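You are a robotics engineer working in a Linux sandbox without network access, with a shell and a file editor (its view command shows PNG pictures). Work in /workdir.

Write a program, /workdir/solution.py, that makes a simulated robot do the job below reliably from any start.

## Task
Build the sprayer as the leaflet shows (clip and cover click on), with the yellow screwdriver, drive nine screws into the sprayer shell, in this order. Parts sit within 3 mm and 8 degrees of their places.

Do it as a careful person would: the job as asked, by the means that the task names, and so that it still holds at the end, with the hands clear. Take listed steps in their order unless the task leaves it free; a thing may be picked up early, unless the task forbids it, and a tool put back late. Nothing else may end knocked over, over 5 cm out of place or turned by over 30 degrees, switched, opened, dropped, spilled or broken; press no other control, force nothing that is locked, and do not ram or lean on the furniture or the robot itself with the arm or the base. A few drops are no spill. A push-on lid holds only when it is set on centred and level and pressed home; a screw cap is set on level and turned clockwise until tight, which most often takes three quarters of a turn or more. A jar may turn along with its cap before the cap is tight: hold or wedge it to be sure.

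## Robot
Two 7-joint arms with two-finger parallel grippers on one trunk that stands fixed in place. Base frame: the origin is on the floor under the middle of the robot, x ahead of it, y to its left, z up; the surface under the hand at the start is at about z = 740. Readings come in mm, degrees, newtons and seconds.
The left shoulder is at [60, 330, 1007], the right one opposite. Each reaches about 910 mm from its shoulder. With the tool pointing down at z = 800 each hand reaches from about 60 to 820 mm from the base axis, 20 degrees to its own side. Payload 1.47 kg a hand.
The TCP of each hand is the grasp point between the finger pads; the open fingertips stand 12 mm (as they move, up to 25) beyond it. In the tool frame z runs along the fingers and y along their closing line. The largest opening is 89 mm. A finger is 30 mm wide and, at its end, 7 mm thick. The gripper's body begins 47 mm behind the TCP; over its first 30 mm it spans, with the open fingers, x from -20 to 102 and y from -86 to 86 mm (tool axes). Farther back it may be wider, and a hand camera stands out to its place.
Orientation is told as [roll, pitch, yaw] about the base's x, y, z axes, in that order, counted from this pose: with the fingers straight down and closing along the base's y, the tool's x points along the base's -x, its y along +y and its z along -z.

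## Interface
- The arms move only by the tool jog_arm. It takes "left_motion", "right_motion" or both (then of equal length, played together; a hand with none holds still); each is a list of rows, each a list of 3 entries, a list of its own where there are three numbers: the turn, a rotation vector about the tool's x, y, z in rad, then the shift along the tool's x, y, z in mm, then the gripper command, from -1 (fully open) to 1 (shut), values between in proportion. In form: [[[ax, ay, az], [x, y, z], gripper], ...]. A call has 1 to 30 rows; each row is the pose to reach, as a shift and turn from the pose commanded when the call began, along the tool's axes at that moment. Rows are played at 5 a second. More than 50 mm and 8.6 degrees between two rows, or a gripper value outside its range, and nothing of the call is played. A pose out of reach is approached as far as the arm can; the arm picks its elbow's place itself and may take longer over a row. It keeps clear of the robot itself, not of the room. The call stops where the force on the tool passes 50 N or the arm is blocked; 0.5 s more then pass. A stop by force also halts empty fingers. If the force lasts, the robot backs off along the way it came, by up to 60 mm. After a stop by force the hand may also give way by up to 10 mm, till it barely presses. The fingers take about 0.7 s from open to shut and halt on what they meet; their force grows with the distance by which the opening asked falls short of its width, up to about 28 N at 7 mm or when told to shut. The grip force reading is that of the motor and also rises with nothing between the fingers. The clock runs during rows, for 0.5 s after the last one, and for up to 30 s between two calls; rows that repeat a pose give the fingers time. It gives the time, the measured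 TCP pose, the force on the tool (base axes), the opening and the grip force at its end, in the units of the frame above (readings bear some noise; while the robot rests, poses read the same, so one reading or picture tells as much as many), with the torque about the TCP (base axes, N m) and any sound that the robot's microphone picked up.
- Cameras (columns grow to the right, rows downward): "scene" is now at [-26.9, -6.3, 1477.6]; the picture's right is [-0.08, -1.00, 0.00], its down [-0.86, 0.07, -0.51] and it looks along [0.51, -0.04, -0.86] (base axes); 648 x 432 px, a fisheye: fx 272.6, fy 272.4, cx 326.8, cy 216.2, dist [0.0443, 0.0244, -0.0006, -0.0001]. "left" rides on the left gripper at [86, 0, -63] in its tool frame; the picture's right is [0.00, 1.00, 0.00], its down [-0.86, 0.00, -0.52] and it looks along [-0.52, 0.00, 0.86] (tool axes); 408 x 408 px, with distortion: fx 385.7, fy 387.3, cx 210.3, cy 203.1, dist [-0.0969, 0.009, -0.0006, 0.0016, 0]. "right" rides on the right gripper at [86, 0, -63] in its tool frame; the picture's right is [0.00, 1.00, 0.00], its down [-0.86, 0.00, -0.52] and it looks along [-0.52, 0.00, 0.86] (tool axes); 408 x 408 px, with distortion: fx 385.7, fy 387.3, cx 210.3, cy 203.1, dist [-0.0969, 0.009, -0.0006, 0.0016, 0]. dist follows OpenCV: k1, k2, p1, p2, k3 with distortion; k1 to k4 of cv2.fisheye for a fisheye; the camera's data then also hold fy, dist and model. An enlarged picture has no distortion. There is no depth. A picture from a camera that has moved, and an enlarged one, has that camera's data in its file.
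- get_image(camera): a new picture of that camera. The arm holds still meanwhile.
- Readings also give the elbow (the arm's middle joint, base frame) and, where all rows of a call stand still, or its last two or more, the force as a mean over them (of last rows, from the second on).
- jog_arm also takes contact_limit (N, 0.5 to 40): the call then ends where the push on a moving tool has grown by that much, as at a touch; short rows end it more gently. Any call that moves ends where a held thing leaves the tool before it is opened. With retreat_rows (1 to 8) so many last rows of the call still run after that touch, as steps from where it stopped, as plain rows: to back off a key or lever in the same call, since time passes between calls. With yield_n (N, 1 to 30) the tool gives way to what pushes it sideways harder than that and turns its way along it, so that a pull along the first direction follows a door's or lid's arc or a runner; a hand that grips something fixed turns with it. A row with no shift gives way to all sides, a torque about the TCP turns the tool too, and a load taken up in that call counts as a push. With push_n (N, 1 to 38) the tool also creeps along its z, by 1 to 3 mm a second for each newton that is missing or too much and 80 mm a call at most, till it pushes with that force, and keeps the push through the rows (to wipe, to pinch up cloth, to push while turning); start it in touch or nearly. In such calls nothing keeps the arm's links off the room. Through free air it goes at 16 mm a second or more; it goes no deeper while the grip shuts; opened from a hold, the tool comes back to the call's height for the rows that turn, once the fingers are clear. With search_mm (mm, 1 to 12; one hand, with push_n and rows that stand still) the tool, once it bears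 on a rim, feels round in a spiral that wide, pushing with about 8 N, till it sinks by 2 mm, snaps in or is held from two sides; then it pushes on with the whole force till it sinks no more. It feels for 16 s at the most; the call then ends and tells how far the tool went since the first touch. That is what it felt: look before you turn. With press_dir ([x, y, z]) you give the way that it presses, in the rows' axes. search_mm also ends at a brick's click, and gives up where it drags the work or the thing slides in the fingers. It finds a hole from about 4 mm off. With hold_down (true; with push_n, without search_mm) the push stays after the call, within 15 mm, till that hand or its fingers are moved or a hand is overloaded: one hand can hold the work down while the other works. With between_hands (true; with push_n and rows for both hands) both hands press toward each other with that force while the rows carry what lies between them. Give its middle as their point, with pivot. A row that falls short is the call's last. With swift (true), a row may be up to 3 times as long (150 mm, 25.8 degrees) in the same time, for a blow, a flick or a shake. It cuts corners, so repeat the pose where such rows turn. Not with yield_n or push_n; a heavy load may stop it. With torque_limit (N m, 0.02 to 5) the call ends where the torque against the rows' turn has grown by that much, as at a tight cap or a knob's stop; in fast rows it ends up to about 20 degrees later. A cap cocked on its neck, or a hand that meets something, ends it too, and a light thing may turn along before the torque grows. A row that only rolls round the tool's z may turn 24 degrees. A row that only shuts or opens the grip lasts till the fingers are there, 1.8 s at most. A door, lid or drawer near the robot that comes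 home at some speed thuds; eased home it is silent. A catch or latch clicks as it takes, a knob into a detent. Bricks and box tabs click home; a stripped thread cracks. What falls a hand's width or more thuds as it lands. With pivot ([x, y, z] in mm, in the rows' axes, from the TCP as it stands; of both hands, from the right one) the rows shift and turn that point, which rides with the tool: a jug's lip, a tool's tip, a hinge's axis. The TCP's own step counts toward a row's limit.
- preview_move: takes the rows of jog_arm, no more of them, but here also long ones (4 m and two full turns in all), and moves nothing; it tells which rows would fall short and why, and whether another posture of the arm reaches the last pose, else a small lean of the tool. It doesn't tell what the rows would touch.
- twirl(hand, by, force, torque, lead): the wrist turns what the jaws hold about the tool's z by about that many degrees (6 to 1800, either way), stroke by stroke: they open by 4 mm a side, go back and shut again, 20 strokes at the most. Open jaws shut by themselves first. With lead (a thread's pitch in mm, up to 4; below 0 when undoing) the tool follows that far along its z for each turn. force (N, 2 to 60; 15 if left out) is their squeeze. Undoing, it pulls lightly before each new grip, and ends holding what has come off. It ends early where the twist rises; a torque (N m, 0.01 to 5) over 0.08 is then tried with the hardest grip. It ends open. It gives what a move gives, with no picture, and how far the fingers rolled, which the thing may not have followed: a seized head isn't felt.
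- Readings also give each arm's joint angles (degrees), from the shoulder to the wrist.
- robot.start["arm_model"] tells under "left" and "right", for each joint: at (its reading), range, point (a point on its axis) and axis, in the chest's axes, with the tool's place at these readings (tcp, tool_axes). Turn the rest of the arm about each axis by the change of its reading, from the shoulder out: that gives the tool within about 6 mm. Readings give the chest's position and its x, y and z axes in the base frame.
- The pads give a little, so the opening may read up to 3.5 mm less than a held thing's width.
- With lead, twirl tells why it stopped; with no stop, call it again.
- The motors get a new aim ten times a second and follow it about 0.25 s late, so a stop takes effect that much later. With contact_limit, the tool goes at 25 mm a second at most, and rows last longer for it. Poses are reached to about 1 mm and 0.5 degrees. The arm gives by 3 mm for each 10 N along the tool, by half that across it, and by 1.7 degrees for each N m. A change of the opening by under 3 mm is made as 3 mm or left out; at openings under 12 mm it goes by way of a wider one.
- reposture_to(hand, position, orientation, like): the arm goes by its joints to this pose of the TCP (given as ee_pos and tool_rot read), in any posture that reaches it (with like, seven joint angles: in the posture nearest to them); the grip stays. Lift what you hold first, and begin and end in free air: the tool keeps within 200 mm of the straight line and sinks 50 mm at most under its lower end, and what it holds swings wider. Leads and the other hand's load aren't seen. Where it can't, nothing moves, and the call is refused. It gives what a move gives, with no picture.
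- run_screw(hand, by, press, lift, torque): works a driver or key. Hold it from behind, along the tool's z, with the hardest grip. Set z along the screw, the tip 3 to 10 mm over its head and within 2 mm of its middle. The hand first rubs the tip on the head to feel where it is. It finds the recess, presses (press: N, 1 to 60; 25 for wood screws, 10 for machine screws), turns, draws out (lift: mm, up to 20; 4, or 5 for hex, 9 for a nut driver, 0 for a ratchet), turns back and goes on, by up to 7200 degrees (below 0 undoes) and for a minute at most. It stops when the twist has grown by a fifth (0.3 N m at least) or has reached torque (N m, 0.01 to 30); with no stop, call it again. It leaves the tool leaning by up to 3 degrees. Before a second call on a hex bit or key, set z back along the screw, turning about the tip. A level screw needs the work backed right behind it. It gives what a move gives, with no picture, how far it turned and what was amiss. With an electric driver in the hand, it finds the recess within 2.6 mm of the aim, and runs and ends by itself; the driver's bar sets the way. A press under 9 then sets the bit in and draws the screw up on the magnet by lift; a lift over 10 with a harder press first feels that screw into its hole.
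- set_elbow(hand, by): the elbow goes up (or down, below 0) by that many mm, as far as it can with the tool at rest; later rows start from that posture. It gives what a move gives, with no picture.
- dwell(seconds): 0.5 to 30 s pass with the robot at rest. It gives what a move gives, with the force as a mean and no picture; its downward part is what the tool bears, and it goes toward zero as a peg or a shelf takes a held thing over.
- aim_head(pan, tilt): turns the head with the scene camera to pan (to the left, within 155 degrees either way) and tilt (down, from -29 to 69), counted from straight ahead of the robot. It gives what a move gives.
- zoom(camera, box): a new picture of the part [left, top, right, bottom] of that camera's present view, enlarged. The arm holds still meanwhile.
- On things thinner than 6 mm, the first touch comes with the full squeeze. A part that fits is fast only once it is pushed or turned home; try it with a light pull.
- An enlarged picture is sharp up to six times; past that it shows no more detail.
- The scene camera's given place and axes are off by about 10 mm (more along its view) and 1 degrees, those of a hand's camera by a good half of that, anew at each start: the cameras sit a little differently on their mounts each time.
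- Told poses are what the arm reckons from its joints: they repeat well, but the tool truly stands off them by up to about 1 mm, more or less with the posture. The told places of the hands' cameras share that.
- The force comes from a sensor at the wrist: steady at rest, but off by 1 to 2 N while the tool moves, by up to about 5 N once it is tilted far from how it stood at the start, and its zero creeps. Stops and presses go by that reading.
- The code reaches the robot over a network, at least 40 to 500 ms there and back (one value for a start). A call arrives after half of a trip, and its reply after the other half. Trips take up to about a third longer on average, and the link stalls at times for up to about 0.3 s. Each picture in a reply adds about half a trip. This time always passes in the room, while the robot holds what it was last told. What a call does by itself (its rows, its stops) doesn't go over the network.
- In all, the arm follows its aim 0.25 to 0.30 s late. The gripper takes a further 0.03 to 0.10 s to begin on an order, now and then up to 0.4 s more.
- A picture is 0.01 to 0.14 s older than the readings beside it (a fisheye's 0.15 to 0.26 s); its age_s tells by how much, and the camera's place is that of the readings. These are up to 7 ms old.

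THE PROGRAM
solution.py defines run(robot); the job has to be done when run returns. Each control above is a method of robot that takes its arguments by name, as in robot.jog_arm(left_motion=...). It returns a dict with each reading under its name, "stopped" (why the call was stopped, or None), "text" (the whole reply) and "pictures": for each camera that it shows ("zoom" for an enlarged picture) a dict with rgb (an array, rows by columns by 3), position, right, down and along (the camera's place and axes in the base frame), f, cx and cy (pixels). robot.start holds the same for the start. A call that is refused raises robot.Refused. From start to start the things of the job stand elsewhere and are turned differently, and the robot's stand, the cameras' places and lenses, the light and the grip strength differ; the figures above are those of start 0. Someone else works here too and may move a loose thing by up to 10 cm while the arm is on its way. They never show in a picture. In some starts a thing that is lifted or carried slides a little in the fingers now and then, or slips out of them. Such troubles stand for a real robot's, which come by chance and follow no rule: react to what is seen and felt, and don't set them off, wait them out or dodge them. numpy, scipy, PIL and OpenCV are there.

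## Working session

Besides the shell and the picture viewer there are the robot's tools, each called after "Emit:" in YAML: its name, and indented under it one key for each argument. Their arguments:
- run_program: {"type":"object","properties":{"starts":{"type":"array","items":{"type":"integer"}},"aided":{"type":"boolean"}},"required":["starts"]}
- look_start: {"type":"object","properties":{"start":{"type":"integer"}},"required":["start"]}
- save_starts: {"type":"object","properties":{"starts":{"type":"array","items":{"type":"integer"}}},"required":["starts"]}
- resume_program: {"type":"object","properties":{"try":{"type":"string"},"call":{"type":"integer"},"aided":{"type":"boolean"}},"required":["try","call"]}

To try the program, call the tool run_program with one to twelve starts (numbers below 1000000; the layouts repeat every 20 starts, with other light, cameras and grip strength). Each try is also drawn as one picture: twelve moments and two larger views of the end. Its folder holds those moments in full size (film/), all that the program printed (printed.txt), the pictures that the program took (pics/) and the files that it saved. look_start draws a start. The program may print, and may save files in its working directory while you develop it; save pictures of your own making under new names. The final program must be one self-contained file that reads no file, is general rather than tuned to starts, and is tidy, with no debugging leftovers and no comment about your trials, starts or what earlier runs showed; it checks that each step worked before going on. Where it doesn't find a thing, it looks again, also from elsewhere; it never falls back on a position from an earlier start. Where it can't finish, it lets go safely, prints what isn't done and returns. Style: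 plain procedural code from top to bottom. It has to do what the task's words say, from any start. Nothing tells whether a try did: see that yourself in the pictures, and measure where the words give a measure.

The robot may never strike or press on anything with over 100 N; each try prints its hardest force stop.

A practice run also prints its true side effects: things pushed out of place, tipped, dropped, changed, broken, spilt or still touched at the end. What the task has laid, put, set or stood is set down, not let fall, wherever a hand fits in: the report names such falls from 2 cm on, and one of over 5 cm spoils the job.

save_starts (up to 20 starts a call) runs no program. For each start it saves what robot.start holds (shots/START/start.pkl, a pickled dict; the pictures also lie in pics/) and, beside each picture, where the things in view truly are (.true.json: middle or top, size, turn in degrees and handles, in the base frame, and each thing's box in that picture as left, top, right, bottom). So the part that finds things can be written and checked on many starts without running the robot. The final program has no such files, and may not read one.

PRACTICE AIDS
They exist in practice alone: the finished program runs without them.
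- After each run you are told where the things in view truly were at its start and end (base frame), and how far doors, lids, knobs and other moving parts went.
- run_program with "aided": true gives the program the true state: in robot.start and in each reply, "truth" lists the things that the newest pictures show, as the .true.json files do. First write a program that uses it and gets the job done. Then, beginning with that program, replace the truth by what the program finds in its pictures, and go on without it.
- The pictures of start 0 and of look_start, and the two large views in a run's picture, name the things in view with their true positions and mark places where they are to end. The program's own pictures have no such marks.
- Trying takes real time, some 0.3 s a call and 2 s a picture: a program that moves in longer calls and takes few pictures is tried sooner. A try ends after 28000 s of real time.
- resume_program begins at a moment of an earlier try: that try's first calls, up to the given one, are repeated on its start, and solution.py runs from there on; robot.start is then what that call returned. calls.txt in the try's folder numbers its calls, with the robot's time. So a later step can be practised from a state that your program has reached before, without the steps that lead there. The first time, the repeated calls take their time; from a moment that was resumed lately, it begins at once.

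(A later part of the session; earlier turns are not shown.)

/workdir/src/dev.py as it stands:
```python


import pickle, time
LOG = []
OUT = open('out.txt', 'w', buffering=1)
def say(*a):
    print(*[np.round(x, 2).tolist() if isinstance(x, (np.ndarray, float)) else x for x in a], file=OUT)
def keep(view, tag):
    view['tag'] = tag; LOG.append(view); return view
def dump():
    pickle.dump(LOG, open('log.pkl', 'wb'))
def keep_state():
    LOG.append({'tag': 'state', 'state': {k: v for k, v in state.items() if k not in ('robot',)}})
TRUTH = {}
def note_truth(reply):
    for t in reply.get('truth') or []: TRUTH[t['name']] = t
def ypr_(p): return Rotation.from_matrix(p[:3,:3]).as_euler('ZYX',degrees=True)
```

```bash
cd /workdir; grep -v "^found" runs/014_start0/out.txt | cut -c1-220
```

```text
travel True None 
reposture left [95.1, 57.4, -75.7, 69.3, 26.9, 74.8, 64.2] [-35.3, -36.55, -0.0, 135.52, 0.0, 81.05, -125.3]
===== motor 74.4 13.15
inspect motor left 1.69 [627.94, 225.76, 761.32] [-96.04, 0.39, 0.0] moved [2.17, 0.41] ground [1.33, 0.39]
 plan motor left True 1.82 30.5 0.0 hold [0.0, -2.52, 28.84] [0.0, 0.09, -1.0] tool z [0.09, -0.01, -1.0] goal [613.16, -23.44, 778.65]
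  hover 1.69 [-0.05, -0.23, 0.0] 0.12
    home [0.41, -0.55, 0.19] 0.35
    home [-0.49, 0.65, -0.61] 0.44
    home [-0.29, -0.35, 0.89] 0.27
   lower 5 None short by 0.0 F [-0.1, 0.2, 0.1]
  width 30.9 30.5 27.9 [-0.2, 0.2, 0.4] off [-0.41, -0.55, 0.61]
   in hand motor 0.91 0.50836515 [0.17, -0.1, 0.0] [0.05, 0.43, -0.0]
   in hand motor 0.94 0.82824177 [0.27, 0.1, -0.69] [0.09, 1.31, 0.1]
    home [-0.19, -0.16, -0.14] 0.17
   lower 7 None short by 1.9 F [-0.7, 0.4, 2.6]
   placed [0.69, 0.11, -0.95]
 seated motor 1.89 [0.0, 1.18, -0.55] [-0.25, -0.71, 0.0]
===== head 114.9 15.26
inspect head left 1.75 [516.72, 356.99, 753.8] [27.95, 0.03, 0.97] moved [2.34, 2.06] ground [0.8, 0.97]
 plan head left True 1.2 26 0.0 hold [-0.0, 0.0, 22.24] [0.0, 0.0, -1.0] tool z [0.0, 0.0, -1.0] goal [613.02, -58.84, 778.65]
  hover 1.81 [-0.17, -0.87, 0.0] 0.74
    home [0.67, -0.51, -0.1] 0.17
    home [-0.33, 1.29, -0.1] 0.21
    home [-0.23, -0.91, -0.2] 0.33
   lower 5 None short by -0.5 F [0.0, 0.0, -0.4]
  width 25.8 26 27.6 [0.1, -0.2, -0.1] off [-0.07, -0.29, -0.4]
   in hand head 1.0 0.91827816 [-0.23, -0.03, -0.0] [0.04, 0.32, 0.04]
   in hand head 0.98 0.8922945 [0.17, 0.72, -0.62] [0.06, 0.53, 0.31]
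    home [-0.16, -0.18, 0.15] 0.23
    home [-0.46, 0.52, -0.85] 0.4
    home [0.74, 0.02, 0.85] 0.23
   lower 7 None short by 2.7 F [-0.9, 1.3, 4.7]
   placed [1.17, 0.02, -0.05]
travel False [40.88, 1.07, 0.0, 4.0] t: 148.1
left_ee_pos: [599.2, -57.6, 892.5]
left_tool_rot: [2.7, 0.6, 125.9]
left_wrist_force: [-0.1, 0.1, -0.5]
left_torque: [-0.02, -0.02, 0.0]
left_gripper_width: 30.9
left_grip_force: 0.1
left_joint angles: [43.6, 44.8, -14.6, 65.4, 13.7, 71.7, -25.4]
left_elbow: [244.8, 171.9, 1179.0]
right_ee_
reposture left [43.6, 44.8, -14.6, 65.4, 13.7, 71.7, -25.4] [27.68, 35.73, 4.76, 83.53, 10.83, 51.35, -54.77]
 seated head 1.94 [0.21, 0.24, -0.29] [1.13, -0.3, -0.01]
===== clip 162.5 19.71
travel True [40.88, 1.07, 0.0, 4.0] 
reposture right [70.1, -88.4, -39.4, 127.7, -52.3, 126.4, -58.6] [70.09, 44.9, -3.74, 71.61, -9.54, 67.45, -68.68]
inspect clip right 1.85 [372.62, 223.41, 745.72] [102.28, -88.6, -152.13] moved [2.41, 1.65] ground [0.28, 1.4]
 plan clip right False 6.14 31.6 0.0 hold [20.88, 0.0, 0.0] [-1.0, 0.0, -0.0] tool z [0.0, -0.0, -1.0] goal [376.0, 30.0, 746.0]
  hover 1.9 [-0.45, 0.38, 0.0] 0.17
    home [-0.05, -0.18, -0.05] 0.39
    home [0.15, -0.38, -0.05] 0.37
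    home [0.15, 0.62, -0.25] 0.48
   lower 5 None short by -1.0 F [0.1, -0.2, -0.3]
  width 31.6 31.6 27.9 [0.4, -0.2, -0.1] off [0.45, -0.32, -0.15]
   in hand clip 1.0 0.846979 [-0.93, 0.45, -0.0] [-0.18, 0.85, 0.2]
   in hand clip 0.96 0.9560055 [-0.36, 0.17, -0.89] [-0.16, -0.53, 0.1]
    home [0.51, -0.4, -0.1] 0.3
    home [-0.59, 0.7, 0.1] 0.47
    home [0.31, 0.0, -0.0] 0.3
      > stopped in row 5 (right hand): the force on the tool changed by as much as was asked; the commanded pose now lies on the row's line, as far along as the tool got [] []
   lower 3 stopped in row 5 (right hand): the force on the tool changed by as much as was asked; the commanded pose now lies on the row's line, as far along as the tool got short by 2.4 F [0.4, 0.3, 0.2]
   placed [0.29, -0.32, -0.6]
inspect clip left 1.94 [375.91, 29.36, 746.49] [-48.51, -89.52, -161.15] moved [0.81, 0.59] ground [0.49, 0.48]
 plan clip right False 6.16 31.6 0.0 hold [20.88, 0.0, 0.0] [-1.0, 0.0, -0.0] tool z [-0.0, 0.0, -1.0] goal [376.0, 30.0, 746.0]
  hover 1.93 [1.14, -0.13, 0.0] 0.21
    home [-0.27, 0.26, -0.35] 0.15
    home [0.73, 0.06, 0.65] 0.15
    home [-0.67, 0.16, -0.25] 0.41
   lower 5 None short by -0.4 F [0.5, 0.0, 0.1]
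  width 31.6 31.6 27.9 [0.5, 0.1, 0.0] off [-0.23, 0.54, -0.05]
   in hand clip 0.95 0.9586926 [-0.52, -0.06, -0.0] [0.04, 0.35, -0.11]
   in hand clip 0.96 0.9669892 [0.31, 0.24, -0.94] [0.04, -0.16, -0.06]
    home [-0.03, 0.47, -0.1] 0.14
    home [-0.13, -0.53, 0.1] 0.14
    home [0.37, 0.17, 0.2] 1.77
      > stopped in row 5 (right hand): the force on the tool changed by as much as was asked; the commanded pose now lies on the row's line, as far along as the tool got [] []
   lower 3 stopped in row 5 (right hand): the force on the tool changed by as much as was asked; the commanded pose now lies on the row's line, as far along as the tool got short by 2.5 F [0.8, -0.1, 0.4]
   placed [-0.53, -1.62, -0.6]
inspect clip left 1.91 [374.46, 28.19, 746.71] [-48.22, -89.68, -126.49] moved [2.48, 35.29] ground [0.71, 0.32]
 plan clip right False 6.16 31.6 0.0 hold [20.88, 0.0, 0.0] [-1.0, 0.0, -0.0] tool z [-0.0, -0.0, -1.0] goal [376.0, 30.0, 746.0]
  hover 1.95 [0.42, 0.33, 0.0] 0.35
    home [0.46, -1.15, -0.25] 0.37
    home [-0.44, -0.05, -0.15] 0.51
    home [-0.04, 1.05, 0.85] 0.43
   lower 5 None short by 0.1 F [0.5, 0.0, 0.2]
  width 0.0 31.6 22.8 [0.4, 0.0, 0.1] off [-0.66, 0.25, 0.65]
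TROUBLE the fingers missed the clip
inspect clip left -0.4 [363.25, 5.79, 757.0] [2.4, 0.3, -90.8] moved [27.35, 118.07] ground [1.0, 0.86]
inspect clip left 1.94 [350.26, -25.38, 746.29] [-16.4, -89.56, -148.86] moved [0.99, 2.64] ground [0.29, 0.44]
 plan clip left False 6.27 31.6 0.0 hold [20.88, 0.0, 0.0] [-1.0, 0.0, -0.0] tool z [-0.0, -0.0, -1.0] goal [376.0, 30.0, 746.0]
  hover 1.94 [0.59, -0.09, 0.0] 0.11
    home [-1.93, -1.11, 1.24] 0.44
    home [0.67, 0.19, -0.16] 0.27
    home [-0.43, 0.09, -0.26] 0.46
   lower 5 None short by -0.5 F [-0.1, 0.1, 0.4]
  width 31.6 31.6 28.5 [-0.2, 0.3, 0.3] off [0.13, 0.11, -0.14]
   in hand clip 0.97 0.95170635 [-0.46, 0.76, -0.0] [0.04, 0.52, 0.21]
   in hand clip 0.97 0.90566045 [-0.33, 0.08, -0.94] [-0.0, -0.25, 0.08]
    home [-1.31, -1.66, 0.6] 0.45
    home [-0.11, 0.74, 0.6] 0.55
    home [0.49, 0.64, -0.4] 0.47
      > stopped in row 5 (left hand): the force on the tool changed by as much as was asked; the commanded pose now lies on the row's line, as far along as the tool got [] []
   lower 3 stopped in row 5 (left hand): the force on the tool changed by as much as was asked; the commanded pose now lies on the row's line, as far along as the tool got short by 3.2 F [-0.5, 0.3, 0.7]
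   placed [0.68, 0.37, -0.2]
inspect clip left 1.9 [376.53, 30.47, 747.07] [-44.01, -89.64, 12.33] moved [1.29, 1.72] ground [1.07, 0.36]
 plan clip right True 4.92 31.6 0.0 hold [19.94, 0.0, 21.47] [-0.42, 0.0, -0.91] tool z [0.77, -0.48, -0.42] goal [613.16, -23.44, 785.15]
travel True [2.99, 5.19, 0.0, 1.0] 
reposture left [111.0, 38.4, -79.5, 122.1, 49.3, 67.2, 27.5] [-35.3, -36.55, -0.0, 135.52, 0.0, 81.05, -125.3]
  hover 1.91 [-0.33, -0.36, 0.0] 0.07
    home [0.43, -1.16, -1.59] 0.32
    home [-0.57, 0.04, 0.71] 0.27
    home [0.53, 0.24, -0.59] 0.49
   lower 5 None short by 0.6 F [0.7, -0.8, 0.5]
  width 31.6 31.6 27.8 [0.7, -0.7, 0.4] off [0.27, 0.86, -0.11]
   in hand clip 0.95 0.80605876 [0.36, 1.13, -0.0] [0.03, 0.88, 0.08]
   in hand clip 0.88 0.7602592 [0.42, 0.44, -1.63] [-0.14, 1.58, -0.1]
    home [0.36, -1.03, -3.09] 0.41
    home [0.16, 0.07, 0.41] 0.35
    home [0.66, 0.27, 0.61] 0.5
   lower 7 None short by 1.5 F [-1.1, -1.0, 3.4]
   placed [1.29, 0.13, -0.71]
 seated clip 1.86 [0.47, 1.1, 1.45] [-0.39, -0.92, 0.06]
travel False [38.86, 0.49, 0.0, 14.0] t: 407.7
left_ee_pos: [299.5, 500.1, 1048.1]
left_tool_rot: [-0.1, -0.1, 90.0]
left_wrist_force: [0.0, 0.5, -0.4]
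left_torque: [-0.06, 0.0, -0.01]
left_gripper_width: 36.7
left_grip_force: 0.0
left_joint angles: [0.4, -41.9, -25.3, 135.3, -16.7, 83.8, -107.1]
left_elbow: [-100.2, 353.9, 1257.1]
righ
reposture right [-19.4, -37.2, -3.5, 137.4, -1.6, 79.7, -112.6] [-35.31, -36.53, -0.01, 135.5, -0.0, 81.03, -125.32]
    home [0.09, -0.47, 0.51] 0.25
    home [0.09, 0.63, -0.19] 0.14
    home [0.19, -0.37, -0.29] 0.41
      > stopped in row 5 (left hand): the force on the tool changed by as much as was asked; the commanded pose now lies on the row's line, as far along as the tool got [] []
   lower 4 stopped in row 5 (left hand): the force on the tool changed by as much as was asked; the commanded pose now lies on the row's line, as far along as the tool got short by 11.8 F [-0.1, 0.4, 0.3]
   touch 1.79
      > stopped in row 2 (left hand): the force on the tool changed by as much as was asked; the commanded pose now lies on the row's line, as far along as the tool got [] []
   lower 6 stopped in row 2 (left hand): the force on the tool changed by as much as was asked; the commanded pose now lies on the row's line, as far along as the tool got short by 6.0 F [-0.5, 0.9, 0.5]
   pressed 1.79
      > stopped in row 2 (left hand): the force on the tool changed by as much as was asked; the commanded pose now lies on the row's line, as far along as the tool got [] []
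   lower 6 stopped in row 2 (left hand): the force on the tool changed by as much as was asked; the commanded pose now lies on the row's line, as far along as the tool got short by 6.0 F [-0.5, 0.9, 0.5]
   pressed 1.79
      > stopped in row 2 (left hand): the force on the tool changed by as much as was asked; the commanded pose now lies on the row's line, as far along as the tool got [] []
   lower 6 stopped in row 2 (left hand): the force on the tool changed by as much as was asked; the commanded pose now lies on the row's line, as far along as the tool got short by 5.9 F [-0.6, 1.0, 0.4]
   pressed 1.69
      > stopped in row 2 (left hand): the force on the tool changed by as much as was asked; the commanded pose now lies on the row's line, as far along as the tool got [] []
   lower 6 stopped in row 2 (left hand): the force on the tool changed by as much as was asked; the commanded pose now lies on the row's line, as far along as the tool got short by 6.0 F [-0.5, 0.8, 0.8]
   pressed 1.69
      > stopped in row 2 (left hand): the force on the tool changed by as much as was asked; the commanded pose now lies on the row's line, as far along as the tool got [] []
   lower 6 stopped in row 2 (left hand): the force on the tool changed by as much as was asked; the commanded pose now lies on the row's line, as far along as the tool got short by 6.0 F [-0.7, 0.9, 0.6]
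   pressed 1.69
 seated clip 1.96 [0.4, 1.33, 0.32] [-0.27, 0.97, -1.2]
===== filter 442.3 61.22
inspect filter left 1.88 [561.43, 233.07, 758.3] [-95.9, -0.07, 0.0] moved [1.61, 0.19] ground [0.4, 0.07]
 plan filter left True 2.92 30 0.0 hold [0.0, -1.91, 28.08] [0.0, 0.17, -0.98] tool z [0.17, -0.02, -0.98] goal [612.68, -138.83, 778.65]
  hover 1.93 [-0.07, -0.3, 0.0] 0.01
    home [-0.12, 0.02, -1.47] 0.14
    home [0.28, -0.18, 0.13] 0.14
    home [0.18, -0.08, -0.07] 0.14
   lower 5 None short by -0.5 F [-0.2, 0.2, -0.3]
  width 29.9 30 27.7 [-0.3, 0.3, 0.0] off [-0.18, 0.08, -0.23]
   in hand filter 1.0 0.9559496 [-0.14, 0.06, 0.0] [0.13, 0.05, -0.12]
   in hand filter 0.98 0.8889106 [-0.55, -0.0, 1.0] [0.08, 1.09, -0.03]
    home [0.61, -0.66, -0.64] 0.37
    home [-0.39, 0.34, -0.54] 0.24
    home [-0.59, 0.44, 0.16] 0.17
   lower 7 None short by 2.3 F [0.1, 0.6, 2.1]
   placed [0.19, -0.48, -0.95]
 seated filter 1.87 [0.08, 0.31, -0.33] [0.03, 0.82, -0.0]
===== green 481.3 63.13
inspect green left 1.77 [614.53, 90.77, 763.56] [-95.95, 0.28, -0.09] moved [0.95, 0.32] ground [0.57, 0.29]
 plan green right True 0.94 1.6 0.0 hold [2.31, 0.0, 26.41] [-0.09, 0.0, -1.0] tool z [0.01, 0.09, -1.0] goal [612.85, -97.73, 780.65]
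  hover 1.45 [-0.53, 0.25, -0.0] 0.3
    home [-0.06, -1.34, -1.93] 0.11
    home [0.44, 0.76, 0.87] 0.11
    home [-0.36, -0.64, -1.63] 0.15
   lower 5 None short by 0.3 F [0.4, -0.1, -0.2]
  width 1.7 1.6 23.5 [0.5, -0.5, 0.0] off [-0.14, -0.16, -0.57]
   in hand green 0.91 0.42200467 [-0.35, -0.08, -0.0] [0.33, 0.5, -0.01]
   in hand green 0.93 -0.1565636 [-0.48, 0.37, 0.01] [-0.05, 0.02, 0.4]
    home [-0.08, -1.08, -2.94] 0.32
    home [-0.18, -0.18, 1.66] 0.32
    home [-0.38, -0.28, -1.14] 0.58
   lower 7 None short by 1.2 F [0.3, -0.4, -0.1]
   placed [-0.41, -0.15, -3.07]
 seated green 1.42 [0.93, -0.58, -3.08] [-0.78, 0.46, -0.23]
===== jet 522.8 65.04
inspect jet left 1.82 [555.39, 173.29, 755.53] [-95.9, -0.19, 0.0] moved [1.36, 0.25] ground [0.53, 0.19]
 plan jet left True 4.46 14 0.0 hold [-3.5, 0.0, 25.91] [0.57, 0.0, -0.82] tool z [-0.06, -0.57, -0.82] goal [612.54, -172.83, 778.65]
  hover 1.93 [-0.26, -0.12, 0.0] 0.26
    home [0.44, 0.21, -0.84] 0.27
    home [-0.36, 0.21, -0.64] 0.56
    home [-0.36, -0.89, 0.36] 3.08
      > stopped in row 4 (left hand): the force on the tool changed by as much as was asked; the commanded pose now lies on the row's line, as far along as the tool got [] []
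   lower 5 stopped in row 4 (left hand): the force on the tool changed by as much as was asked; the commanded pose now lies on the row's line, as far along as the tool got short by 7.1 F [-1.8, 0.3, 0.5]
TROUBLE the fingers met something beside the jet
```

```bash
cd /workdir && ls && wc -l src/*.py && cat tools/build.sh && cat /tmp/main.py
```

```text
__pycache__
kin0.py
lib0.py
pics
runs
shots
solution.py
src
start0
tools
  369 src/10_base.py
   72 src/12_solids.py
  103 src/15_models.py
   27 src/20_holes.py
  127 src/30_calibrate.py
  142 src/40_fit.py
  100 src/45_search.py
  226 src/50_bench.py
  196 src/60_plan.py
  303 src/70_steps.py
   17 src/dev.py
 1682 total
#!/bin/bash
cd /workdir; cat src/[0-9]*.py src/dev.py ${1:-/tmp/main.py} > solution.py; python3 -m py_compile solution.py && echo built
def run(robot):
    try:
        begin(robot)
        calibrate()
        take_stock()
        for name in SEATS:
            say("=====", name, state["reply"]["t"], time.process_time())
            fit_part(name)
        say("===== screws", state["reply"]["t"], time.process_time())
        drive_screws()
        for h in HANDS: park(h)
    finally:
        keep_state(); dump()
```

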